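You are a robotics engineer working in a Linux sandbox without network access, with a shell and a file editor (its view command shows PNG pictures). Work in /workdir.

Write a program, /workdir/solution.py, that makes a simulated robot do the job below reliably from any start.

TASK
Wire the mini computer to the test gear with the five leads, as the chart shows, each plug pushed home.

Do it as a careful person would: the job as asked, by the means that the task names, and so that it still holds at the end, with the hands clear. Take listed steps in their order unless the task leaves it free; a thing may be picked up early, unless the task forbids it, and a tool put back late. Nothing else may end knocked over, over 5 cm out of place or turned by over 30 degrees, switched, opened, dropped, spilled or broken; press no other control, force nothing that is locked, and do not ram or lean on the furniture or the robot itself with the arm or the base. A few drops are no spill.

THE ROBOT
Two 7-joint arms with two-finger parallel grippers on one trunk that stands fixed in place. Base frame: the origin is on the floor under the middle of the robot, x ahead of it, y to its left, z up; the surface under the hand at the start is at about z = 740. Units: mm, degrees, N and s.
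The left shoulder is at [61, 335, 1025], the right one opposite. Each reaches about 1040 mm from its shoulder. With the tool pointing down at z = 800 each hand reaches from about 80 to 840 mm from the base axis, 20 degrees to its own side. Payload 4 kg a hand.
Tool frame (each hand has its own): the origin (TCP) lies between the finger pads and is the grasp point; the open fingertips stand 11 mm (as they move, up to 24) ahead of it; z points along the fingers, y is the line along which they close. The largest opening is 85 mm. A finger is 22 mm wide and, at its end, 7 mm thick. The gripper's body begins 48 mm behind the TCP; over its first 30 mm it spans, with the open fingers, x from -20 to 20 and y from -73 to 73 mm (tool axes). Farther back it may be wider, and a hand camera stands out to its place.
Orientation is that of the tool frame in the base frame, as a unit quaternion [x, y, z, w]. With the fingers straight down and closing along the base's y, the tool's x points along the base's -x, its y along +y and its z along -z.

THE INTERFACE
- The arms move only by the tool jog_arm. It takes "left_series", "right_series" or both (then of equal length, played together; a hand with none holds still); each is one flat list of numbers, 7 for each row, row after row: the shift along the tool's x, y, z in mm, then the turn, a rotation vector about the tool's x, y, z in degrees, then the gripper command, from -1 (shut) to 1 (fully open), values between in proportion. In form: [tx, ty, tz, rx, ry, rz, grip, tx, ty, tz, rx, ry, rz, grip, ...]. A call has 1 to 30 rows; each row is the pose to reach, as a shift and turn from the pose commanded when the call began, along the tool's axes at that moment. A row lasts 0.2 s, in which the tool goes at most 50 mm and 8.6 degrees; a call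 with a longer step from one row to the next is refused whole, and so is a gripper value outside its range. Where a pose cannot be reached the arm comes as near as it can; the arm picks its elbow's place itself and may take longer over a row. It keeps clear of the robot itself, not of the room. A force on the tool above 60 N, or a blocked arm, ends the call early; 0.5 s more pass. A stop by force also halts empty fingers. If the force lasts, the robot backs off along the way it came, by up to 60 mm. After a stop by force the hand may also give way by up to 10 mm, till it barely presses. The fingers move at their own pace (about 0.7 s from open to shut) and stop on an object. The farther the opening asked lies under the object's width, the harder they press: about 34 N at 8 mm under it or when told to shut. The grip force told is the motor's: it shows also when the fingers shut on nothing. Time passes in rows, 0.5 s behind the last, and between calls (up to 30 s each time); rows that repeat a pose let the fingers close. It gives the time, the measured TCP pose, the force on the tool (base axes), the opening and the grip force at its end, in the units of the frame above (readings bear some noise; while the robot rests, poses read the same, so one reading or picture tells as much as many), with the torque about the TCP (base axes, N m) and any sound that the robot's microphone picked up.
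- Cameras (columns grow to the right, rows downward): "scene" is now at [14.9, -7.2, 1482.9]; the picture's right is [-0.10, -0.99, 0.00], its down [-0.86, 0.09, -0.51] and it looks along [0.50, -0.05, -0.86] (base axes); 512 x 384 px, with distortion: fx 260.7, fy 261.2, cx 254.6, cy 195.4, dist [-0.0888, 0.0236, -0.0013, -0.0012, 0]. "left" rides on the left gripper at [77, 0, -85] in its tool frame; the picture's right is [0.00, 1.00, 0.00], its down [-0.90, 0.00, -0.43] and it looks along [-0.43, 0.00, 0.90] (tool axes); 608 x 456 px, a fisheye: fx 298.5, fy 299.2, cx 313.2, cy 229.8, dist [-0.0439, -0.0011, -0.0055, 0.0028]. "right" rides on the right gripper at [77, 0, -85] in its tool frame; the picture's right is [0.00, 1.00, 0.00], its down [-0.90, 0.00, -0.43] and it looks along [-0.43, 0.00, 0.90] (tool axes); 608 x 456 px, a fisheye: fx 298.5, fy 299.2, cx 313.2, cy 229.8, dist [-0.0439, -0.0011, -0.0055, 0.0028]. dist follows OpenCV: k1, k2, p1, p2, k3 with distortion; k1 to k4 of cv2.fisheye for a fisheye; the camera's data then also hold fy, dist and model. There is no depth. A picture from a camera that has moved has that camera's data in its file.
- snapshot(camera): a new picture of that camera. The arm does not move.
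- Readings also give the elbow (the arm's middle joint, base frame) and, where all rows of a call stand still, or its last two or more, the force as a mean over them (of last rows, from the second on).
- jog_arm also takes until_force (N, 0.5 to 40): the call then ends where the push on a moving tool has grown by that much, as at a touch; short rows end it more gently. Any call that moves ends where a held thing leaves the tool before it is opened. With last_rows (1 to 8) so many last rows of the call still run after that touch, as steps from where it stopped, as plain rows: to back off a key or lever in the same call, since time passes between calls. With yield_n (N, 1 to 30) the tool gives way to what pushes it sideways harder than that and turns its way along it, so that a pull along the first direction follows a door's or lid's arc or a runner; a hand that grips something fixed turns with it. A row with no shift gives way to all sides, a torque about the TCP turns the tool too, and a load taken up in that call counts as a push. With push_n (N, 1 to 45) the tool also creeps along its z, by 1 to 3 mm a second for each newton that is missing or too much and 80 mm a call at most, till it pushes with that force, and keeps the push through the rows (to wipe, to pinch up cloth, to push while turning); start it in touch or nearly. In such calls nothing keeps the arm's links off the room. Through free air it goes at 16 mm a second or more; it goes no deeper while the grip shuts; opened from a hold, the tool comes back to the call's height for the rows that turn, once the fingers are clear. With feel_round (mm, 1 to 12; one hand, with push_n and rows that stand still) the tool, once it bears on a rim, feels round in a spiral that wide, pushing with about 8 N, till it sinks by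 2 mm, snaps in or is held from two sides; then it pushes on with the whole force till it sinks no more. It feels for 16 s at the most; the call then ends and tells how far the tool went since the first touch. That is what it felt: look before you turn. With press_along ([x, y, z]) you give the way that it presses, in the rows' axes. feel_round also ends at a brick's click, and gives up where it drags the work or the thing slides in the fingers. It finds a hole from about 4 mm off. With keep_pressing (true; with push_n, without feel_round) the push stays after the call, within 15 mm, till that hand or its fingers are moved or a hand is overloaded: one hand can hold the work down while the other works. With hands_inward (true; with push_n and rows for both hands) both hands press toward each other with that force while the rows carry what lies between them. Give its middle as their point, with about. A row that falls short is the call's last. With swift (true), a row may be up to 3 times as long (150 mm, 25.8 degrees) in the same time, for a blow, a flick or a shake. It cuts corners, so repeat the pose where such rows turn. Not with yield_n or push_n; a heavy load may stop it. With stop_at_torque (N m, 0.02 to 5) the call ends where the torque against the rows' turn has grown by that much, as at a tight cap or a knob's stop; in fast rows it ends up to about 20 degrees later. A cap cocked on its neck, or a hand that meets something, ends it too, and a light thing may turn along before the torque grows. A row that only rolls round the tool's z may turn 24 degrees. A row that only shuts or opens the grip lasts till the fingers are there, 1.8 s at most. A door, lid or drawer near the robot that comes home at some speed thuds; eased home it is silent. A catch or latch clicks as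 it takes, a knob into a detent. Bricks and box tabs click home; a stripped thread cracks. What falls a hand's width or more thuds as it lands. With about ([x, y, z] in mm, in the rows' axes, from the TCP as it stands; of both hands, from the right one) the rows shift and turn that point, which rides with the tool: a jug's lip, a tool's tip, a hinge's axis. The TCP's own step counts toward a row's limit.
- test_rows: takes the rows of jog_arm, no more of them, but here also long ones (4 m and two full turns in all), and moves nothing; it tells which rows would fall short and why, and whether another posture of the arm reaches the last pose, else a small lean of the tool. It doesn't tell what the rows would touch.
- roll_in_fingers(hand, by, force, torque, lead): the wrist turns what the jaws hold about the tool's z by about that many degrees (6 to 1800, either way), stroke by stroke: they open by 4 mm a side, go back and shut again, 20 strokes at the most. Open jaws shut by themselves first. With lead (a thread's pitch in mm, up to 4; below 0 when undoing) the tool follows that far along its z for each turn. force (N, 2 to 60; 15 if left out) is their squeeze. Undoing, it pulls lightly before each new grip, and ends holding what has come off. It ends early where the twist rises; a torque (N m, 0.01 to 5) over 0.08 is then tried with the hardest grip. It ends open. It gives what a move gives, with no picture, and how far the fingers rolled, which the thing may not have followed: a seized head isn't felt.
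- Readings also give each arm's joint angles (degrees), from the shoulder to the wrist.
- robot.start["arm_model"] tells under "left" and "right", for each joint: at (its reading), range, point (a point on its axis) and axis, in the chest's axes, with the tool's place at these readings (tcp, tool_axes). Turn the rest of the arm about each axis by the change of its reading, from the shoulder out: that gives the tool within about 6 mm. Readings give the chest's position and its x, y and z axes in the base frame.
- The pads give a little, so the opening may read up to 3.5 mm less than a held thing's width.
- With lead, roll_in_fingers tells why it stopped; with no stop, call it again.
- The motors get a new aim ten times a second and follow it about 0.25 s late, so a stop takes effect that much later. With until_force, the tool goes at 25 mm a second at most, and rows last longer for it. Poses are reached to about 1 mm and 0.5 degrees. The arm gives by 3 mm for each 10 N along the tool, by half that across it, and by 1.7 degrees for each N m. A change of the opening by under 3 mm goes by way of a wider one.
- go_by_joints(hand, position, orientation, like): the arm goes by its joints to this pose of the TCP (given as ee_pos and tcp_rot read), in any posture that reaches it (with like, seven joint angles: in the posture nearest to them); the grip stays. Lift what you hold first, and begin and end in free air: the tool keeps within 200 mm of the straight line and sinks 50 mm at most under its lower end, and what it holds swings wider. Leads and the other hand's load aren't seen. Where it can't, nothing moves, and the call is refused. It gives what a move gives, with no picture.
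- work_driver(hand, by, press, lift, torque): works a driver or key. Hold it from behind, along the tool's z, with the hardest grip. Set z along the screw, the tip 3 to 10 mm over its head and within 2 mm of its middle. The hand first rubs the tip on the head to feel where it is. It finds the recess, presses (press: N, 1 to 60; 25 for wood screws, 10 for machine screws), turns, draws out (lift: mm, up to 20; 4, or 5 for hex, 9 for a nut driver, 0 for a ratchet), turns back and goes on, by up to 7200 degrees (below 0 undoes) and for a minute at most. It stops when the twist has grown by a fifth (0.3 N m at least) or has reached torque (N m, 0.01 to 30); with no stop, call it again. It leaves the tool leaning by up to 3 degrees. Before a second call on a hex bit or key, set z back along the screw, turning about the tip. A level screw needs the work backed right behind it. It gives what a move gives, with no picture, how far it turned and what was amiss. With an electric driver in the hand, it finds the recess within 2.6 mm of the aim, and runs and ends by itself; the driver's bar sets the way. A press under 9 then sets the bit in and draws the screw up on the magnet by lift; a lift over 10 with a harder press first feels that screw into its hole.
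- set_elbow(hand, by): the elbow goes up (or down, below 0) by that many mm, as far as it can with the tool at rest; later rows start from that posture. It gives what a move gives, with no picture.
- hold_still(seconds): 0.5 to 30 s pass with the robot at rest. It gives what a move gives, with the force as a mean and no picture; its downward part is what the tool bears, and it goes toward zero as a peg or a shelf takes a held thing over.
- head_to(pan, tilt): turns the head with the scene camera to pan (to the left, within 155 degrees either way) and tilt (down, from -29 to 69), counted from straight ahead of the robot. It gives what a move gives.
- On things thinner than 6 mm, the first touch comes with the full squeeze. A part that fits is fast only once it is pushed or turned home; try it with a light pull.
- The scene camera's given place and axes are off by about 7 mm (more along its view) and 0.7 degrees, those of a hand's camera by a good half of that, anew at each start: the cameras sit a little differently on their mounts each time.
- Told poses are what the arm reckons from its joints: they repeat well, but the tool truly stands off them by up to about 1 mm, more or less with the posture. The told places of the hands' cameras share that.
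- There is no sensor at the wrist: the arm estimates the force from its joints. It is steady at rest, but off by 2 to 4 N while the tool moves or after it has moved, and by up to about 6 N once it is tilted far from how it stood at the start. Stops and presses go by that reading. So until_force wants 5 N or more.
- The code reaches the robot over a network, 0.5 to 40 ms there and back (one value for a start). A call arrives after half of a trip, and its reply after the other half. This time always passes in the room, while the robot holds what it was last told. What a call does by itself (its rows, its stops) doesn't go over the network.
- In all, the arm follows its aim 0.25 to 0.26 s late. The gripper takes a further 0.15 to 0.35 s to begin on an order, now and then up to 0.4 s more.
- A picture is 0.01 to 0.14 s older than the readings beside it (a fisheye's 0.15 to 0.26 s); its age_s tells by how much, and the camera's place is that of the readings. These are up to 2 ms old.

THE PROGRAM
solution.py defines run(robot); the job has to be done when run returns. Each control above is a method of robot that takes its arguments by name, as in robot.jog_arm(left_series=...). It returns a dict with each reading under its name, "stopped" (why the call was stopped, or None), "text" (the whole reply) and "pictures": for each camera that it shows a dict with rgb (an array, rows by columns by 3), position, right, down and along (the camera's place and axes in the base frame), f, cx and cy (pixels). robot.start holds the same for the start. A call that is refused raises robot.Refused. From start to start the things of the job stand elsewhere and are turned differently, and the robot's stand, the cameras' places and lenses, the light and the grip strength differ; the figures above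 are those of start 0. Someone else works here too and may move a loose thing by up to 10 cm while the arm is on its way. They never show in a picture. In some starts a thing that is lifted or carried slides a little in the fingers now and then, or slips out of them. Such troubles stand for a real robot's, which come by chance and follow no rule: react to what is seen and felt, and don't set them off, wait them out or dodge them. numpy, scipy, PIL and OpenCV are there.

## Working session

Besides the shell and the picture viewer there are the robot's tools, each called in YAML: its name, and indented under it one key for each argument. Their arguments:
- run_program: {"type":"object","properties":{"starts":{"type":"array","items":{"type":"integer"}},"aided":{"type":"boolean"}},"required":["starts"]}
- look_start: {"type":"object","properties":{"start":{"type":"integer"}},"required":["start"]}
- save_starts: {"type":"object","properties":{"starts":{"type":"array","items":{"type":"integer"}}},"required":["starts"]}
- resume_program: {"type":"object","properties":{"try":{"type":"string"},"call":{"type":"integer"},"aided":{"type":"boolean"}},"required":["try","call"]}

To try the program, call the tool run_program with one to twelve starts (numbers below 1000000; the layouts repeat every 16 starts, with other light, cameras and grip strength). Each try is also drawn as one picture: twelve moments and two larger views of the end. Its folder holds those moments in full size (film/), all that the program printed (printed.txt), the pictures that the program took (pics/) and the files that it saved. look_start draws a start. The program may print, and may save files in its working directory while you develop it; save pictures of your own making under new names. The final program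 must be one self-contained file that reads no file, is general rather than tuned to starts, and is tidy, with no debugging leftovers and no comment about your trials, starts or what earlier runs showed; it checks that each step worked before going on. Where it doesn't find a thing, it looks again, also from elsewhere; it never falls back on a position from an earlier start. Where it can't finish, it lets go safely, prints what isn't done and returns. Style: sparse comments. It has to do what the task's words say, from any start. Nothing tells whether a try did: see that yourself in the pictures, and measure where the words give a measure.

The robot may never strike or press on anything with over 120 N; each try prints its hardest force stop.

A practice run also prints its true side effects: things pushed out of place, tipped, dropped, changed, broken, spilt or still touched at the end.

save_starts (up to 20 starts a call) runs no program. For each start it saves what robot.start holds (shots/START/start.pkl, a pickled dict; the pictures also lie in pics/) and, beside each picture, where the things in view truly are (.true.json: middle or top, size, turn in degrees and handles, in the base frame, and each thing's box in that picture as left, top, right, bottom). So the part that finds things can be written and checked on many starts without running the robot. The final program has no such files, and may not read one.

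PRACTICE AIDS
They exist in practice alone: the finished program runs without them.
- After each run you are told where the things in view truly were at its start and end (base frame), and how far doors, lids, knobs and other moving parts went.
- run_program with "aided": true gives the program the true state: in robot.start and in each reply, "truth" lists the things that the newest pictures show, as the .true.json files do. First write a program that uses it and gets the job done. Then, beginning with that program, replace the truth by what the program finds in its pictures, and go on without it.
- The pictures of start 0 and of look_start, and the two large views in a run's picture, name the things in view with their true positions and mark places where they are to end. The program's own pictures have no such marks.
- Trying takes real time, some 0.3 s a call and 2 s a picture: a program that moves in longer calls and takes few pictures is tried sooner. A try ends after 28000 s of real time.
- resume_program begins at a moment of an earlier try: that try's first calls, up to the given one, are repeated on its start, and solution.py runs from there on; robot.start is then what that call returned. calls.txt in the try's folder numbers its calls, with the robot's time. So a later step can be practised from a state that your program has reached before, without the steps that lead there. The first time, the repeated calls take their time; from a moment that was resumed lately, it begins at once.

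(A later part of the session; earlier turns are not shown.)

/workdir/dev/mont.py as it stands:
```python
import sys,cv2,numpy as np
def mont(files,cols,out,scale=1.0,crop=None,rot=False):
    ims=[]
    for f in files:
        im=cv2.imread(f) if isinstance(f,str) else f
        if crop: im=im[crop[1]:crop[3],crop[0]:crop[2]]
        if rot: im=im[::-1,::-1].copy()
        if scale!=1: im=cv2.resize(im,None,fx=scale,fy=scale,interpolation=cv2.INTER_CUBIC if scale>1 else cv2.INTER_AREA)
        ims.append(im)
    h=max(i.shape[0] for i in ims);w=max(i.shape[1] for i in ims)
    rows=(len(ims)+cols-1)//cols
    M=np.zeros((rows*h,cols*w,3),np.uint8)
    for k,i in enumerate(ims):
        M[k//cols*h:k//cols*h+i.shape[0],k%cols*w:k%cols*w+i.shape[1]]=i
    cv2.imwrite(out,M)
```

```bash
cd /workdir/dev && cat p7_job.py dbg.py rec.py lib.py
```

```text
class Job:
    def __init__(self, robot):
        self.robot = robot
        self.arms = self.left, self.right = Arm(robot, 'left'), Arm(robot, 'right')
        self.row, self.mishaps, self.pulls = None, [], dict.fromkeys(KINDS, 0)
        self.random = np.random.default_rng(0)

    def look(self, arm):
        camera = arm.look()
        camera.table = self.row.table
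        points = self.row.top_grid(7.0)
        camera.maps = colour_maps(camera, points[8:-4, 4:-4])
        return camera

    def go(self, arm, pose, opening=None, settle=0):
        """Take an empty hand to a pose, over the top of the gear if need be."""
        self.make_room(arm, arm.p, pose[0])
        here, wide = (arm.p, arm.R), max(arm.opening, opening or 0)
        if clearance(self.row, between([here, pose], arm.turning, 20, 10), wide) > 15 and min(arm.p[2], pose[0][2]) > 815:
            return arm.move(pose, opening=opening, settle=settle)
        top = max(940, arm.p[2])
        return arm.move(raised(here, top)) and arm.move(raised(pose, max(940, pose[0][2])), pose, opening=opening, settle=settle)

    def make_room(self, arm, *points):
        """Send the other arm aside from where this one will work."""
        other = self.left if arm is self.right else self.right
        need = max(other.sign * p[1] for p in points) + 310
        if other.sign * other.p[1] < need - 10:
            top = max(other.p[2], 960)
            other.move(raised((other.p, other.R), top), (np.array([390, other.sign * need, top]), tool(0)))

    def set_posture(self, arm, turning):
        if arm.in_posture(turning):
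            return True
        arm.move(raised((arm.p, arm.R), max(arm.p[2], 960)), (np.r_[380, arm.p[1], 1060], tool(0)))
        return arm.take_posture(turning)

    def start(self):
        """Bring the arms aside, find the row of gear, and calibrate the hand cameras."""
        for arm in self.arms:
            arm.turning = arm.sign if arm.q[5] > 0 else -arm.sign
            arm.move((np.r_[400, arm.p[1], 1110], arm.R), (np.r_[400, 430 * arm.sign, 1100], tool(0)), opening=85)
        for arm in self.arms:
            arm.take_posture(1)
            log('posture', arm.side, arm.q, arm.turning)
        for head in (None, (0, 55), (10, 48), (-15, 60)):
            if head:
                self.robot.head_to(pan=head[0], tilt=head[1])
            self.row = guess_row(Camera(self.robot.snapshot(camera='scene')['pictures']['scene']))
            if self.row and self.calibrate() and self.find_row():
                return True
        return False

    def calibrate(self):
        for arm in self.arms:
            cameras = []
            for x, y, z, yaw in ((-150, 170, 880, 70), (-160, 270, 860, 100), (-170, 220, 840, 60), (-140, 120, 900, 90)):
                if arm.mount is MOUNT and self.go(arm, (self.row.at([x, y * arm.sign, z - TABLE]), tool(yaw * arm.turning)), 85, settle=1):
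                    cameras.append(arm.look())
                    arm.mount = (len(cameras) > 1 and fit_mount(cameras)) or MOUNT
            log('mount', arm.side, arm.mount[0], len(cameras))
        return all(arm.mount is not MOUNT for arm in self.arms)

    def view_face(self, y, attempt=0):
        """A picture of the faces of the gear, at a place along the row."""
        x, side, z, tilt = ((-72, 0, 120, 22), (-80, 25, 100, 25), (-60, -25, 125, 14), (-95, 0, 95, 30))[attempt % 4]
        pose = self.row.at([x, y + side, z]), tool(self.row.yaw, tilt)
        arms = [arm for arm in self.arms if arm.reaches([pose])] or self.arms
        arm = min(arms, key=lambda arm: np.linalg.norm(arm.shoulder - pose[0]))
        self.go(arm, pose, 85, settle=1)
        return self.look(arm)

    def find_row(self):
        for attempt in range(4):
            camera = self.view_face(0, attempt)
            if self.row.find_computer(camera):
                self.find_sockets([camera])
                return True
        return False

    def find_sockets(self, cameras=()):
        for camera in cameras:
            for socket in self.row.sockets[:5]:
                self.row.find_socket(socket, camera)
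        for socket in sorted(self.row.sockets, key=lambda s: (s.places[0] < 0, abs(s.places[0]))):
            for attempt in range(4):
                if socket.p is None:
                    self.row.find_socket(socket, self.view_face(np.mean(socket.places), attempt))
        log('sockets', [None if s.p is None else s.p[:2].round(1).tolist() for s in self.row.sockets])

    def survey(self):
        cameras = []
        for arm in sorted(self.arms, key=lambda arm: arm.sign * self.row.local(arm.p)[1]):
            for y in (110, 330):
                self.go(arm, (self.row.at([-105, y * arm.sign, 220]), tool(self.row.yaw)), 85, settle=1)
                cameras.append(self.look(arm))
        view = Survey(self.row, cameras)
        log('survey t', self.left.reply['time_s'], [(k.name, p.p[:2].round().tolist(), round(p.yaw), round(p.score, 2)) for k in KINDS for p in view.loose[k]])
        return view

    def open_sockets(self, kind):
        return [s for s in self.row.sockets if s.kind is kind and not s.plugged and s.p is not None]

    def way_for(self, plug, socket, gaps=(4.5, 3.0)):
        middle = (plug.p + socket.p) / 2
        for arm in sorted(self.arms, key=lambda arm: np.linalg.norm(arm.shoulder - middle)):
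            way = self.way_with(arm, plug, socket, gaps)
            if way:
                return way
        return None

    def way_with(self, arm, plug, socket, gaps):
        ways = (Way(self.row, arm, plug, socket, lean, gap) for lean in Way.LEANS for gap in gaps)
        return next((way for way in ways if way.possible()), None)

    def troubles(self, plug):
        return sum(kind is plug.kind and np.linalg.norm(p - plug.p) < 12 for kind, p in self.mishaps)

    def ready_way(self, view, kind):
        """The best way to put in one of a lead's plugs as they lie; None if none is free enough."""
        options = []
        for plug in view.loose[kind]:
            camera = view.nearest(plug)
            gaps = [gap for gap in (4.5, 3.0) if clutter(plug, camera, kind.width + 2 * gap) < 25]
            log(' clutter', kind.name, plug.p[:2].round(), clutter(plug, camera, kind.width + 9), gaps, self.troubles(plug))
            for socket in self.open_sockets(kind) if gaps and self.troubles(plug) < 2 else ():
                way = self.way_for(plug, socket, gaps)
                if way:
                    cost = 30 * self.troubles(plug) - 20 * plug.score
                    for twin in view.loose[kind]:
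                        for other in self.open_sockets(kind):
                            if twin is not plug and other is not socket:
                                crossed = (twin.p - plug.p) @ plug.R[:, 1] * ((other.p - socket.p) @ self.row.R[:, 1]) < 0
                                cost += 40 * crossed + 25 * (self.way_for(twin, other) is None)
                    options.append((cost, way))
        return min(options, key=lambda o: o[0])[1] if options else None

    def lead_order(self, view):
        """Leads that are half done first, then those that lie on top and will bury the fewest loose plugs."""
        def cost(kind):
            ys = [s.places[0] for s in self.row.sockets if s.kind is kind]
            depth = 70 + 0.5 * np.sqrt(LEAD_LENGTH ** 2 - np.ptp(ys) ** 2)
            others = [self.row.local(p.p) for k in KINDS if k is not kind for p in view.loose[k]]
            buried = sum(min(ys) - 30 < y < max(ys) + 30 and x > -depth for x, y, _ in others)
            covered = sum(clutter(p, view.nearest(p), kind.width + 6) >= 25 for p in view.loose[kind])
            begun = any(s.plugged for s in self.row.sockets if s.kind is kind)
            stuck = (sum(k is kind for k, _ in self.mishaps) + self.pulls[kind]) // 4
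            return buried + 3 * covered - 10 * begun + 8 * stuck
        return sorted((kind for kind in KINDS if self.open_sockets(kind)), key=cost)

    def pick(self, way):
        """Take the plug from the table. Gives the way as it turned out, or None."""
        arm, kind = way.arm, way.plug.kind
        if not self.set_posture(arm, way.turning):
            return None
        self.make_room(arm, way.grasp[0], way.socket.p)
        plug = way.plug
        for _ in range(2):
            if not self.go(arm, raised(way.grasp, way.grasp[0][2] + 58), way.opening, settle=2):
                return None
            camera = self.look(arm)
            near = self.row.at(grid(self.row.local(plug.p) * [1, 1, 0] + [45, 45, 0], [-1, 0, 0], [0, -1, 0], 90, 90, Survey.STEP))
            found = [p for p in find_plugs(kind, [camera], near) if np.linalg.norm(p.p - plug.p) < 22]
            log(' close', [(p.p.round(1), round(p.yaw, 1), round(p.score, 2), clutter(p, camera, way.opening)) for p in found], truth(arm, kind))
            if not found:
                return None
            before, plug = plug, found[0]
            gaps = [gap for gap in (4.5, 3.0) if clutter(plug, camera, kind.width + 2 * gap) < 30]
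            way = self.way_with(arm, plug, way.socket, gaps)
            if way is None or abs(wrap(plug.yaw - before.yaw)) > 60:
                return None
            if np.linalg.norm(plug.p - before.p) < 8 and abs(wrap(plug.yaw - before.yaw)) < 15:
                break
        if not self.lower(arm, way.grasp, way.opening):
            return None
        way.hold(plug, arm.p, arm.R)
        arm.set_opening(0)
        arm.stay()
        log(' shut', arm.p - way.grasp[0], arm.width, arm.force, way.held_p, angles(way.held_R.T))
        if abs(arm.width - kind.width) > 1.2:
            self.let_go(arm, way.opening)
            return None
        return way

    def lower(self, arm, pose, opening):
        """Bring open fingers down to the table. False if they land on something."""
        arm.move((pose[0] - 16 * pose[1][:, 2], pose[1]), opening=opening, settle=1)
        rest = arm.force
        arm.move(pose, step=6, settle=2)
        if np.abs(arm.p - pose[0]).max() > 0.8 and arm.force[2] - rest[2] < 3:
            arm.move(pose, settle=2)
        log(' lower', arm.p - pose[0], arm.force - rest)
        if arm.p[2] - pose[0][2] > 2.0:
            arm.shift(50 * UP)
            return False
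        return True

    def let_go(self, arm, opening):
        arm.set_opening(opening)
        arm.stay()
        arm.shift(50 * UP)

    def still_held(self, way):
        """Look at the plug in the fingers and note any slide. False if it is gone or sits too badly."""
        arm = way.arm
        if abs(arm.width - way.plug.kind.width) > 1.5:
            return False
        camera = self.look(arm)
        expected = way.held(*camera.hand)
        seen = expected.fit([camera], (3, 0.5, 1.0, 1, 3, 1))
        log(' held', (seen.p - expected.p) @ expected.R, turn_between(expected.R, seen.R), seen.score, 'exp', expected.p, truth(arm, way.plug.kind))
        return True

    def press_in(self, way):
        """Feel for the socket and push the plug home."""
        arm, kind = way.arm, way.plug.kind
        for side, rise in ((0, 0), (0, 3), (0, -3)):
            p, R = way.facing(4, rise)
            arm.move((p, R), step=10, settle=2)
            if np.abs(arm.p - p).max() > 0.7:
                arm.move((p, R), settle=2)
            before = arm.p
            ahead = [float(v) for v in arm.R.T @ self.row.R[:, 0]]
            nose = [float(v) for v in way.held_p + way.held_R @ kind.tip]
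            arm.stay(push_n=14, feel_round=4, press_along=ahead, about=nose)
            log(' feel', arm.p - way.facing(0)[0], angles(arm.R) - angles(R), arm.force, notes(arm))
            if arm.heard('snap', 'click'):
                return True
            arm.move(way.facing(10), step=5)
        return False

    def put_down(self, way):
        arm = way.arm
        p, R = way.facing(110)
        arm.move(raised((arm.p, arm.R), 820), raised((p, R), 820))
        arm.move(raised((p, R), way.grasp[0][2] + 5), step=12)
        self.let_go(arm, way.opening)

    def plug_in(self, way):
        kind, lay = way.plug.kind, way.plug.p
        log('PLUG', way.socket.name, way.arm.side, way.lean, way.gap, way.plug.p.round(), round(way.plug.yaw))
        way = self.pick(way)
        if way is None:
            self.mishaps.append((kind, lay))
            return
        arm = way.arm
        self.still_held(way)
        ok = arm.move(*way.carry(), way.facing(16), step=24, angle=6, settle=1)
        log(' carried', ok, arm.q, arm.force, notes(arm))
        if ok and self.still_held(way) and self.press_in(way):
            way.socket.plugged = True
            self.let_go(arm, kind.width + 8)
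            log(' IN', notes(arm))
        else:
            self.mishaps.append((kind, lay))
            self.put_down(way)

    def work(self):
        if not self.start():
            return
        for _ in range(ROUNDS):
            if all(s.plugged for s in self.row.sockets):
                break
            view = self.survey()
            for kind in self.lead_order(view):
                way = self.ready_way(view, kind)
                if way:
                    self.plug_in(way)
                    break
                if self.draw_out(view, kind):
                    break
            else:
                break
        self.survey()

    def plan_pull(self, view, kind):
        """Arm and hand poses that draw one of a lead's plugs into the open by its cable; None if there are none."""
        tops, row = view.tops(), self.row
        crowded = (np.max([tops[k][0] for k in KINDS if k is not kind], 0) > 0.5) | ~row.table(view.grid) | (row.local(view.grid)[..., 0] > -45)
        room = np.minimum(ndimage.distance_transform_edt(~crowded) * view.STEP, 35)
        anchors = [s.p - 45 * row.R[:, 0] for s in row.sockets if s.kind is kind and s.plugged]
        targets = row.at(grid([-70, 400, 2], [-1, 0, 0], [0, -1, 0], 180, 820, 20.0)).reshape(-1, 3)
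        spots, options = cable_spots(view, tops, kind), []
        for plug in view.loose[kind]:
            tail = plug.at(kind.tail) * [1, 1, 0] + (TABLE + 2) * UP
            along = view.along_cable(tops[kind][0] > 0.3, tail)
            for p, yaw in spots:
                length = along[view.cell(p)] if np.isfinite(along[view.cell(p)]) else 60 + 1.3 * np.linalg.norm(p - tail)
                ends = targets[np.linalg.norm(targets - p, axis=1) < 300]
                for anchor in anchors:
                    ends = ends[np.linalg.norm(ends - anchor, axis=1) < max(LEAD_LENGTH - length - 45, np.linalg.norm(p - anchor))]
                if not 20 < length < 330 or not len(ends):
                    continue
                tails = towed(tail, p, ends, length)
                moved = np.linalg.norm(tails - tail, axis=1)
                noses = unit(tails - ends)
                worth = (np.min([room[view.cell(tails + d * noses)] for d in (5, 22, 40)], 0) - 0.03 * np.linalg.norm(ends - p, axis=1)
                         - 0.03 * length - 100 * (moved < 25) + self.random.normal(0, 1 + 2 * self.pulls[kind], len(ends)))
                options += [(worth[k], p, yaw, ends[k], lying(kind, tails[k] + 22 * noses[k], heading(noses[k])), length) for k in np.argsort(-worth)[:8]]
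        log(' spots', len(spots), len(options))
        for worth, p, yaw, end, plug, length in sorted(options, key=lambda o: -o[0])[:150]:
            for arm in sorted(self.arms, key=lambda arm: np.linalg.norm(arm.shoulder - p)):
                poses = worth > -50 and cable_grasp(row, arm, p, yaw, end)
                if poses and any(self.way_for(plug, socket, [4.5]) for socket in self.open_sockets(kind)):
                    log('PULL', kind.name, arm.side, worth, p, yaw, 'to', end, 'length', length, 'plug', plug.p, plug.yaw)
                    return arm, p, poses
        return None

    def draw_out(self, view, kind):
        """Pull a lead by its cable, so that a plug which can't be taken comes to lie in the open."""
        plan = self.plan_pull(view, kind)
        if plan is None:
            return False
        arm, spot, (grasp, *rest) = plan
        self.pulls[kind] += 1
        self.make_room(arm, spot, rest[-1][0])
        if not (self.set_posture(arm, 1) and self.go(arm, raised(grasp, grasp[0][2] + 58), 16, settle=2)):
            return True
        camera = self.look(arm)
        axes = frame(angles(grasp[1])[0])
        strip = camera.sample(spot + grid([-7, 12, 0], [1, 0, 0], [0, -1, 0], 14, 24, 0.5) @ axes.T, camera.maps[kind]).mean(0)
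        strip = ndimage.uniform_filter1d(strip, 7)
        aside = (12 - 0.5 * np.argmax(strip)) * axes[:, 1]
        log(' cable', strip.max(), aside)
        if strip.max() > 0.35 and self.lower(arm, (grasp[0] + aside, grasp[1]), 16):
            arm.set_opening(0)
            arm.stay()
            log(' pinched', arm.width, arm.force)
            if arm.width < 5.5:
                arm.move(*rest, step=14)
                log(' drawn', arm.width, arm.force, notes(arm))
            self.let_go(arm, 20)
        return True


def main(robot):
    job = Job(robot)
    job.work()
    print('done', sum(s.plugged for s in job.row.sockets))

np.set_printoptions(precision=1,suppress=True,linewidth=200)
ROUNDS=14
REC=[]
def log(*a):
    with open('out.txt','a') as f: f.write('[%d] '%(len(REC[0].log)-1)+' '.join(str(round(float(x),2)) if isinstance(x,(float,np.floating)) else str(x).replace('array','').replace('np.float64','') for x in a)+'\n')
def notes(A):
    return [l.split(';')[0].replace('the %s tool went since the '%A.side,'').split('hand): ')[-1] for l in A.reply['text'].split('\n') if not l.startswith(('left_','right_','chest','head','time_s')) and 'joints allow' not in l]
def truth(A,kind):
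    T=REC[0].log[-1][2].get('truth')
    if not T:return ''
    if isinstance(T,dict):T=T.get('things',T)
    col=dict(power='black',video='purple',net='yellow',usb='blue',sound='green')[kind.name]
    t=[t for t in T if col in t['name'] and 'plug' in t['name']]
    if not t:return ''
    t=min(t,key=lambda t:np.linalg.norm(np.array(t['centre'])-A.p));F=frame(t['yaw']+90)
    return 'TRUE %s %d tilt%d'%(np.array(t['centre'])+F[:,0]*{'power':-1.1,'video':-2,'net':-2.8,'usb':-1.3,'sound':-3.6}[kind.name],wrap(t['yaw']+90),t['tilt'])

class Recorder:
    def __init__(s, robot):
        s._r, s.start, s.Refused, s.log = robot, robot.start, robot.Refused, []
        s._add('start', {}, robot.start)
    def _add(s, name, kw, r):
        q = {k: v for k, v in r.items() if k != 'pictures'}
        q['pictures'] = {c: {a: b for a, b in p.items() if a != 'rgb'} for c, p in r.get('pictures', {}).items()}
        s.log.append((name, kw, q))
    def __getattr__(s, name):
        f = getattr(s._r, name)
        def call(**kw):
            r = f(**kw); s._add(name, kw, r); return r
        return call
    def save(s):
        import pickle
        pickle.dump(s.log, open('log.pkl', 'wb'))

def run(robot):
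    rec = Recorder(robot); REC.append(rec)
    try:
        main(rec)
    finally:
        rec.save()
import sys,glob,pickle,json,os,time
sys.path.insert(0,'/workdir/dev')
for _f in sorted(glob.glob('/workdir/dev/p[0-9]_*.py')): exec(compile(open(_f).read(),_f,'exec'))
from mont import mont
np.set_printoptions(precision=2,suppress=True,linewidth=200)
def loadpic(png):
    p=json.load(open(png[:-4]+'.json'));p['rgb']=cv2.imread(png)[...,::-1].copy();return p
P0,R0=MOUNT
GAUGE=np.zeros(6)
def handcam(png,x):
    c=Camera(loadpic(png));side='left' if 'left' in png else 'right'
    R=c.R@R0.T;p=c.pos-R@np.array([76.8,0,-83.2 if side=='left' else -85.4])
    c.hand=p,R;c.pos=p+R@(P0+x[:3]+GAUGE[:3]);c.R=R@turn(GAUGE[3:])@R0@turn(x[3:6]);c.side=side;c.file=png;c.opening=85;return c
def survey(s):
    X=pickle.load(open('/workdir/dev/fingers.pkl','rb'))[1]
    d=glob.glob(f'/workdir/runs/00[57]_start{s}')[0]
    return {h:[handcam(f,X[s,h]) for f in sorted(glob.glob(f'{d}/pics/*_{h}.png'))] for h in ('left','right')}
def truth(s): return json.load(open(f'/workdir/shots/{s%16}/pics/000_scene.true.json'))['things']
SURV=[0,1,2,3,4,5,6,8,10,11,13,15]
def grid0(o,ex,ey,w,h,res):
    a,b=np.meshgrid(np.arange(w)*res,np.arange(h)*res)
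    return np.array(o,float)+a[...,None]*np.array(ex,float)+b[...,None]*np.array(ey,float)
BYCOL=dict(zip(('black','purple','yellow','blue','green'),KINDS))
def true_plugs(things):
    out=[]
    for t in things:
        if 'plug' in t['name']:
            k=BYCOL[t['name'].split()[0]];F=frame(t['yaw']+90)
            out.append(Plug(k,np.array(t['centre'],float)+F[:,0]*{'power':-1.1,'video':-2,'net':-2.8,'usb':-1.3,'sound':-3.6}[k.name],F))
    return out
def rowxy(V):
    p=V['left'][1].hand[0];s=int(V['left'][1].file.split('start')[1].split('/')[0]);cx=[t for t in truth(s) if 'chart' in t['name']][0]['centre'][0];return 482+50*round((cx-690)/50),-20+50*round((p[1]-330+20)/50)
def prep(c,x0,y0):
    c.table=lambda P:(P[...,0]<x0-2)&(P[...,0]>x0-268)&(P[...,1]>y0-452)&(P[...,1]<y0+432)
    c.maps=colour_maps(c,grid0([x0-20,y0+420,740],[0,-1,0],[-1,0,0],170,50,5));return c
def crop(c,plug,size=200,mm=32,kind=None,draw=True):
    u=c.project(plug.p);k=size/(2*mm*c.f[0]/np.linalg.norm(c.pos-plug.p))
    M=np.array([[-k,0,size/2+k*u[0]],[0,-k,size/2+k*u[1]]])
    a=cv2.warpAffine(c.rgb[...,::-1].copy(),M,(size,size),flags=cv2.INTER_CUBIC)
    b=cv2.warpAffine((c.maps[plug.kind]*255).astype(np.uint8),M,(size,size));b=np.dstack([b]*3)
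    if draw:
        for q in plug.outline(c)[1]@M[:,:2].T+M[:,2]:
            for im in (a,b):cv2.circle(im,tuple(int(v) for v in np.round(q)),1,(0,0,255),-1)
    cv2.putText(a,'%.2f'%plug.score,(2,14),0,.5,(255,255,255),1)
    return np.hstack([a,b])
QUIET=[0]
def log(*a):
    if not QUIET[0]:print(*[np.round(x,2) if isinstance(x,(float,np.floating)) else x for x in a])
```

```bash
cd /workdir && ls; cat build.sh; cat dev/p1_core.py dev/p2_arm.py dev/p3_calib.py
```

```text
build.sh
dev
pics
runs
shots
solution.py
start0
view
#!/bin/bash
cd /workdir; cat dev/p[0-9]_*.py dev/dbg.py $1 dev/rec.py > solution.py; python3 -c "import ast;ast.parse(open('solution.py').read())"
"""Wire the mini computer to the test gear with five leads."""
import cv2
import numpy as np
from scipy import ndimage
from scipy.optimize import least_squares
from scipy.spatial.transform import Rotation

TABLE = 740.0
UP = np.array([0.0, 0.0, 1.0])

# Nominal place and axes of a hand camera in the tool frame.
MOUNT = np.array([77.0, 0.0, -85.0]), np.array([[0, -0.90283, -0.43], [1, 0, 0], [0, -0.43, 0.90283]])


def turn(vector):
    return Rotation.from_rotvec(vector, degrees=True).as_matrix()


def turn_between(a, b):
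    """Rotation vector (degrees, in a's axes) that takes frame a to frame b."""
    return Rotation.from_matrix(a.T @ b).as_rotvec(degrees=True)


def frame(yaw, pitch=0.0, roll=0.0):
    """Axes of a plug: x to its nose, z up; pitch lifts the nose."""
    return turn([0, 0, yaw]) @ turn([0, -pitch, 0]) @ turn([roll, 0, 0])


def tool(yaw, tilt=0.0, roll=0.0):
    """Hand pointing down, its camera behind the heading; tilt leans the fingertips forward."""
    return frame(yaw, 0, roll) @ turn([0, -tilt, 0]) @ np.diag([-1.0, 1.0, -1.0])


def angles(R):
    """Yaw, tilt and roll of a hand."""
    yaw, roll, tilt = Rotation.from_matrix(R @ np.diag([-1.0, 1.0, -1.0])).as_euler('ZXY', degrees=True)
    return np.array([yaw, -tilt, roll])


def wrap(angle):
    return (angle + 180.0) % 360.0 - 180.0


def heading(v):
    return float(np.degrees(np.arctan2(v[1], v[0])))


def unit(v):
    return v / (np.linalg.norm(v, axis=-1, keepdims=True) + 1e-12)


def grid(corner, down, right, height, width, step):
    """Points of a flat raster in space."""
    rows, columns = np.mgrid[:int(height / step) + 1, :int(width / step) + 1] * step
    return np.array(corner, float) + rows[..., None] * np.array(down, float) + columns[..., None] * np.array(right, float)


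def finger_reach(opening):
    """How far the fingertips stand ahead of the TCP."""
    return np.sqrt(57.15 ** 2 - (opening / 2 - 5.5) ** 2) - 32.0


class Camera:
    def __init__(self, picture):
        self.rgb = picture['rgb']
        self.pos = np.array(picture['position'], float)
        u, _, vt = np.linalg.svd(np.array([picture['right'], picture['down'], picture['along']], float).T)
        self.R = u @ vt
        self.f = np.array([picture['f'], picture.get('fy', picture['f'])])
        self.c = np.array([picture['cx'], picture['cy']])
        self.k = np.array(picture['dist'], float)
        self.fisheye = picture['model'] == 'fisheye'

    def pixels(self, q):
        """Pixels of points given in the camera's own axes."""
        k = self.k
        if self.fisheye:
            r = np.hypot(q[..., 0], q[..., 1]) + 1e-9
            t = np.minimum(np.arctan2(r, q[..., 2]), 1.5)
            s = t * t
            return q[..., :2] * (t * (1 + s * (k[0] + s * (k[1] + s * (k[2] + s * k[3])))) / r)[..., None] * self.f + self.c
        z = np.maximum(q[..., 2], 1.0)
        x, y = q[..., 0] / z, q[..., 1] / z
        s = x * x + y * y
        g = 1 + s * (k[0] + s * (k[1] + s * k[4]))
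        return np.stack([x * g + 2 * k[2] * x * y + k[3] * (s + 2 * x * x),
                         y * g + k[2] * (s + 2 * y * y) + 2 * k[3] * x * y], -1) * self.f + self.c

    def project(self, points):
        return self.pixels((np.asarray(points, float) - self.pos) @ self.R)

    def shows(self, points):
        """Which points are inside a hand camera's picture and not behind the fingers."""
        q = (np.asarray(points, float) - self.pos) @ self.R
        px = self.pixels(q)
        inside = ((px > 3) & (px < np.array(self.rgb.shape[1::-1]) - 4)).all(-1) & (q[..., 2] > 0.55 * np.linalg.norm(q, axis=-1))
        p, R = self.hand
        eye, ray = (self.pos - p) @ R, q @ (self.R.T @ R)
        at = eye + ray * ((eye[0] - 11) / np.maximum(-ray[..., :1], 1e-3))
        side = np.abs(at[..., 1]) - self.opening / 2
        return inside & ((at[..., 2] > finger_reach(self.opening) + 2 - 0.7 * np.maximum(side - 20, 0)) | ((side < 1) & (at[..., 2] > -12)))

    def on_table(self, points):
        """Which points have the free table behind them."""
        ray = np.asarray(points, float) - self.pos
        return self.table(self.pos + ray * ((TABLE - self.pos[2]) / ray[..., 2:]))

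    def sample(self, points, image=None):
        """Picture values at a 2-D grid of points in space."""
        px = self.project(points).astype(np.float32)
        image = self.rgb if image is None else image
        return cv2.remap(image, px[..., 0], px[..., 1], cv2.INTER_LINEAR)


def between(poses, turning, step, angle):
    """Poses (position, axes) in short steps along a way; turning is the side to which the wrist has room."""
    stops = [np.r_[p, angles(R)] for p, R in poses]
    for stop in stops:
        stop[3] = wrap(stop[3] - 90 * turning) + 90 * turning
    out = []
    for a, b in zip(stops, stops[1:]):
        n = max(1, int(np.ceil(max(np.linalg.norm((b - a)[:3]) / step, np.linalg.norm((b - a)[3:]) / angle))))
        out += [a + (b - a) * k / n for k in range(1, n + 1)]
    return [(v[:3], tool(*v[3:])) for v in out]


class Arm:
    """One arm: readings, moves in the base frame, and pictures with the camera's mount corrected."""

    PLAIN = [-20, 35, -60, 110, 50, 60, 90]
    FLIPPED = [-20, 35, -60, 110, -130, -60, -40]

    def __init__(self, robot, side):
        self.robot, self.side = robot, side
        self.sign = 1 if side == 'left' else -1
        self.shoulder = np.array([61.0, 335 * self.sign, 1025])
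        self.mount, self.bias, self.turning = MOUNT, np.zeros(3), 1
        self.read(robot.start)
        told = self.R.T @ (robot.start['pictures'][side]['position'] - self.p)
        self.told_mount = np.array([76.8, 0.0, told[2]])
        self.opening = 85.0

    def read(self, reply):
        self.reply = reply
        self.p = np.array(reply[self.side + '_ee_pos']) + self.bias
        self.R = Rotation.from_quat(reply[self.side + '_tcp_rot']).as_matrix()
        self.q = np.array(reply[self.side + '_joint angles'])
        self.force = np.array(reply[self.side + '_wrist_force'])
        self.width = reply[self.side + '_width']

    def heard(self, *sounds):
        return any(s in line for line in self.reply['text'].split('\n') if line.startswith('heard') for s in sounds)

    def reaches(self, poses):
        return all(262 < np.linalg.norm(p - 309.5 * R[:, 2] - self.shoulder) < 700 for p, R in poses)

    def jog(self, steps, opening=None, **options):
        """Play steps (shift in base axes, turn in tool axes), all counted from the present pose."""
        self.opening = self.opening if opening is None else opening
        grip = float(np.clip(self.opening / 42.5 - 1, -1, 1))
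        rows = [float(v) for shift, rot in steps for v in (*(self.R.T @ shift), *rot, grip)]
        self.read(self.robot.jog_arm(**{self.side + '_series': rows}, **options))
        return not self.reply['stopped'] and 'out of reach' not in self.reply['text']

    def move(self, *poses, opening=None, step=42.0, angle=7.5, settle=0, **options):
        """Go through poses in straight lines. False if stopped or short."""
        todo = between([(self.p, self.R), *poses], self.turning, step, angle)
        todo += todo[-1:] * settle
        while todo:
            n = 1
            while n < min(len(todo), 30) and np.linalg.norm(turn_between(self.R, todo[n][1])) < 150:
                n += 1
            if not self.jog([(p - self.p, turn_between(self.R, R)) for p, R in todo[:n]], opening, **options):
                return False
            todo = todo[n:]
        return True

    def shift(self, by, opening=None, step=20.0, settle=0, **options):
        by = np.array(by, float)
        n = int(np.clip(np.ceil(np.linalg.norm(by) / step), 1, 30 - settle))
        return self.jog([(by * min(k, n) / n, (0, 0, 0)) for k in range(1, n + settle + 1)], opening, **options)

    def set_opening(self, opening):
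        return self.shift([0, 0, 0], opening=opening)

    def stay(self, **options):
        return self.shift([0, 0, 0], settle=2, **options)

    def in_posture(self, turning):
        flipped = turning != self.sign
        return (self.q[5] < 0) == flipped and self.q[1] > 5 and self.q[2] < 0 and abs(self.q[4] + 40) < 175 and abs(self.q[6]) < 165

    def take_posture(self, turning):
        """Put the wrist so that it has room to turn to the left (1) or right (-1). Starts in free air."""
        like = self.PLAIN if turning == self.sign else self.FLIPPED
        for x, y, z, tilt in ((400, 430, 1080, 25), (380, 400, 1120, 0), (450, 520, 1120, 45), (420, 330, 1100, 10), (330, 520, 1080, 20)):
            if self.in_posture(turning):
                break
            p, R = np.array([x, y * self.sign, z], float), tool(0, tilt)
            self.move((p, R))
            try:
                self.read(self.robot.go_by_joints(hand=self.side, position=[float(v) for v in p], like=like,
                                                  orientation=Rotation.from_matrix(R).as_quat().tolist()))
            except self.robot.Refused as refusal:
                log('refused', self.side, tilt, self.q, refusal)
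        self.turning = self.sign if self.q[5] > 0 else -self.sign
        return self.turning == turning

    def look(self):
        camera = Camera(self.robot.snapshot(camera=self.side)['pictures'][self.side])
        # The picture's pose is steadier than the tool's reading, so the latter is tied to it.
        R = camera.R @ MOUNT[1].T
        p = camera.pos - R @ self.told_mount
        self.bias = self.bias + 0.5 * (p - self.p)
        camera.hand = self.p, self.R = p, R
        camera.opening = float(np.clip(self.width, 0, 85))
        return self.correct(camera)

    def correct(self, camera):
        p, R = camera.hand
        camera.pos, camera.R = p + R @ self.mount[0], R @ self.mount[1]
        return camera


# Straight stretches of the open gripper's outline on one side, as a hand camera sees it (tool frame).
OUTLINE = np.array([
    [9.69, -49.86, 10.80, 9.48, -44.34, 11.00], [4.26, -42.46, 12.51, -7.66, -42.52, 12.50],
    [-10.99, -42.53, 3.36, -11.00, -42.54, -24.59], [6.59, -56.06, -22.93, 6.62, -55.97, -3.08],
    [6.76, -64.80, -30.82, 6.77, -59.75, -28.81], [11.52, -70.61, -64.63, 11.64, -72.95, -45.70],
    [16.28, -32.57, -43.62, 16.59, -22.27, -55.70], [16.47, -29.99, -64.91, 16.52, -36.98, -56.69],
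    [9.49, -14.78, -46.49, 9.70, -8.51, -46.60]]).reshape(-1, 2, 3)


def lookup(image, px):
    px = px.astype(np.float32)
    return cv2.remap(image, px[..., 0], px[..., 1], cv2.INTER_CUBIC, borderMode=cv2.BORDER_REPLICATE)


def profiles(image, px, normals, reach):
    """Picture values along the normals through px, every quarter pixel."""
    s = np.arange(-reach - 1, reach + 1.01, 0.25)
    side = normals[:, ::-1] * [-1, 1]
    return s, sum(lookup(image, (px + w * side)[:, None] + normals[:, None] * s[None, :, None]) for w in (-1, 0, 1)) / 3


def peaks(s, slope):
    """Place and height of each row's highest slope."""
    k = np.argmax(slope[:, 4:-4], 1) + 4
    a, b, c = (slope[np.arange(len(k)), k + i] for i in (-1, 0, 1))
    return s[k] + 0.25 * np.clip((a - c) / (2 * (a - 2 * b + c) - 1e-9), -1, 1), b


def fit_mount(cameras):
    """The true mount of a hand camera, from the open fingers in its pictures; None if they don't fit."""
    camera = cameras[0]
    greys = [c.rgb.astype(np.float32).mean(2) for c in cameras]
    ends = np.concatenate([OUTLINE, OUTLINE[:, ::-1] * [1, -1, 1]])
    t = np.linspace(0, 1, 8)[None, :, None]
    points = (ends[:, :1] * (1 - t) + ends[:, 1:] * t).reshape(-1, 3)
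    along = np.repeat(unit(ends[:, 1] - ends[:, 0]), 8, 0)

    def seen(x, p=points):
        return camera.pixels((p - MOUNT[0] - x[:3]) @ (MOUNT[1] @ turn(x[3:6])))

    normals = unit(seen(np.zeros(6), points + 0.1 * along) - seen(np.zeros(6)))[:, ::-1] * [1, -1]
    smooth = cv2.GaussianBlur(np.log(np.max(greys, 0) + 20), (0, 0), 2)
    shifts = np.stack(np.meshgrid(*[np.arange(-14.0, 14.1)] * 3), -1).reshape(-1, 3)
    px = camera.pixels((points - MOUNT[0] - shifts[:, None]) @ MOUNT[1])
    slope = lookup(cv2.Sobel(smooth, -1, 1, 0), px) * normals[:, 0] + lookup(cv2.Sobel(smooth, -1, 0, 1), px) * normals[:, 1]
    x = np.r_[shifts[np.argmax(slope.sum(1))], 0, 0, 0, 0]
    for reach in (5, 3, 2):
        px, index, edges = seen(x), [], []
        for grey in greys:
            s, values = profiles(grey, px, normals, reach)
            offset, height = peaks(s, 4 * ndimage.gaussian_filter1d(values, 3, order=1, mode='nearest'))
            index.append(np.flatnonzero(height > 8))
            edges.append((px + normals * offset[:, None])[index[-1]])
        index, edges = np.concatenate(index), np.concatenate(edges)
        if len(index) < 60:
            return None
        fit = least_squares(lambda x: np.r_[((seen(x)[index] - edges) * normals[index]).sum(1) + x[6], 0.2 * x[3:6]],
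                            x, loss='cauchy', f_scale=0.25)
        x = fit.x
    return (MOUNT[0] + x[:3], MOUNT[1] @ turn(x[3:6])) if np.median(np.abs(fit.fun)) < 0.35 else None
```

run_program:
  starts: [0]
  aided: true

```text
start 0: the program ran to its end; ended at 470 s after 318 calls; force stops 0; side effects: none; picture: runs/011_start0/film.png
truly, at the start (base frame, mm): black power lead middle [391.0, 178.0, 742.0]; black power plug middle [381.0, 303.0, 745.0], turned 1.0 degrees; black power plug middle [425.0, 304.0, 745.0], turned 1.0 degrees; purple video lead middle [223.0, 74.0, 742.0]; purple video plug middle [261.0, 197.0, 745.0], turned -27.0 degrees; purple video plug middle [300.0, 177.0, 745.0], turned -27.0 degrees; yellow network lead middle [376.0, -27.0, 742.0]; yellow network plug middle [425.0, 96.0, 746.0], turned -38.0 degrees; yellow network plug middle [459.0, 69.0, 746.0], turned -38.0 degrees; blue data lead middle [265.0, -195.0, 742.0]; blue data plug middle [251.0, -68.0, 744.0], turned -4.0 degrees; blue data plug middle [295.0, -70.0, 744.0], turned -4.0 degrees; green sound lead middle [394.0, -329.0, 742.0]; green sound plug middle [425.0, -202.0, 745.0], turned -23.0 degrees; green sound plug middle [466.0, -220.0, 745.0], turned -23.0 degrees; wiring chart middle [690.0, -105.0, 873.0], turned -90.0 degrees
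truly, at the end (base frame, mm): black power lead middle [358.0, 176.0, 760.0]; black power plug middle [469.0, 293.0, 778.0], turned -89.0 degrees; black power plug middle [469.0, 56.0, 778.0], turned -90.0 degrees; purple video lead middle [348.0, 93.0, 758.0]; purple video plug middle [468.0, 175.0, 778.0], turned -90.0 degrees; purple video plug middle [468.0, 18.0, 778.0], turned -90.0 degrees; yellow network lead middle [275.0, -160.0, 742.0]; yellow network plug middle [352.0, -60.0, 746.0], turned -49.0 degrees; yellow network plug middle [368.0, -71.0, 746.0], turned -52.0 degrees; blue data lead middle [359.0, -178.0, 759.0]; blue data plug middle [469.0, -58.0, 778.0], turned -90.0 degrees; blue data plug middle [469.0, -295.0, 778.0], turned -90.0 degrees; green sound lead middle [372.0, -243.0, 758.0]; green sound plug middle [472.0, -96.0, 778.0], turned -90.0 degrees; green sound plug middle [473.0, -392.0, 778.0], turned -90.0 degrees; brown mailer left inner wall middle [445.0, -638.0, 741.0], turned to 0.0 degrees (shut 90.0, open 0.0)
truly, parts that move: brown mailer left inner wall turns from 90 (shut) to 0 (open) degrees: 0 at the start, 0 to 0 on the way, 0 at the end
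done 8
```

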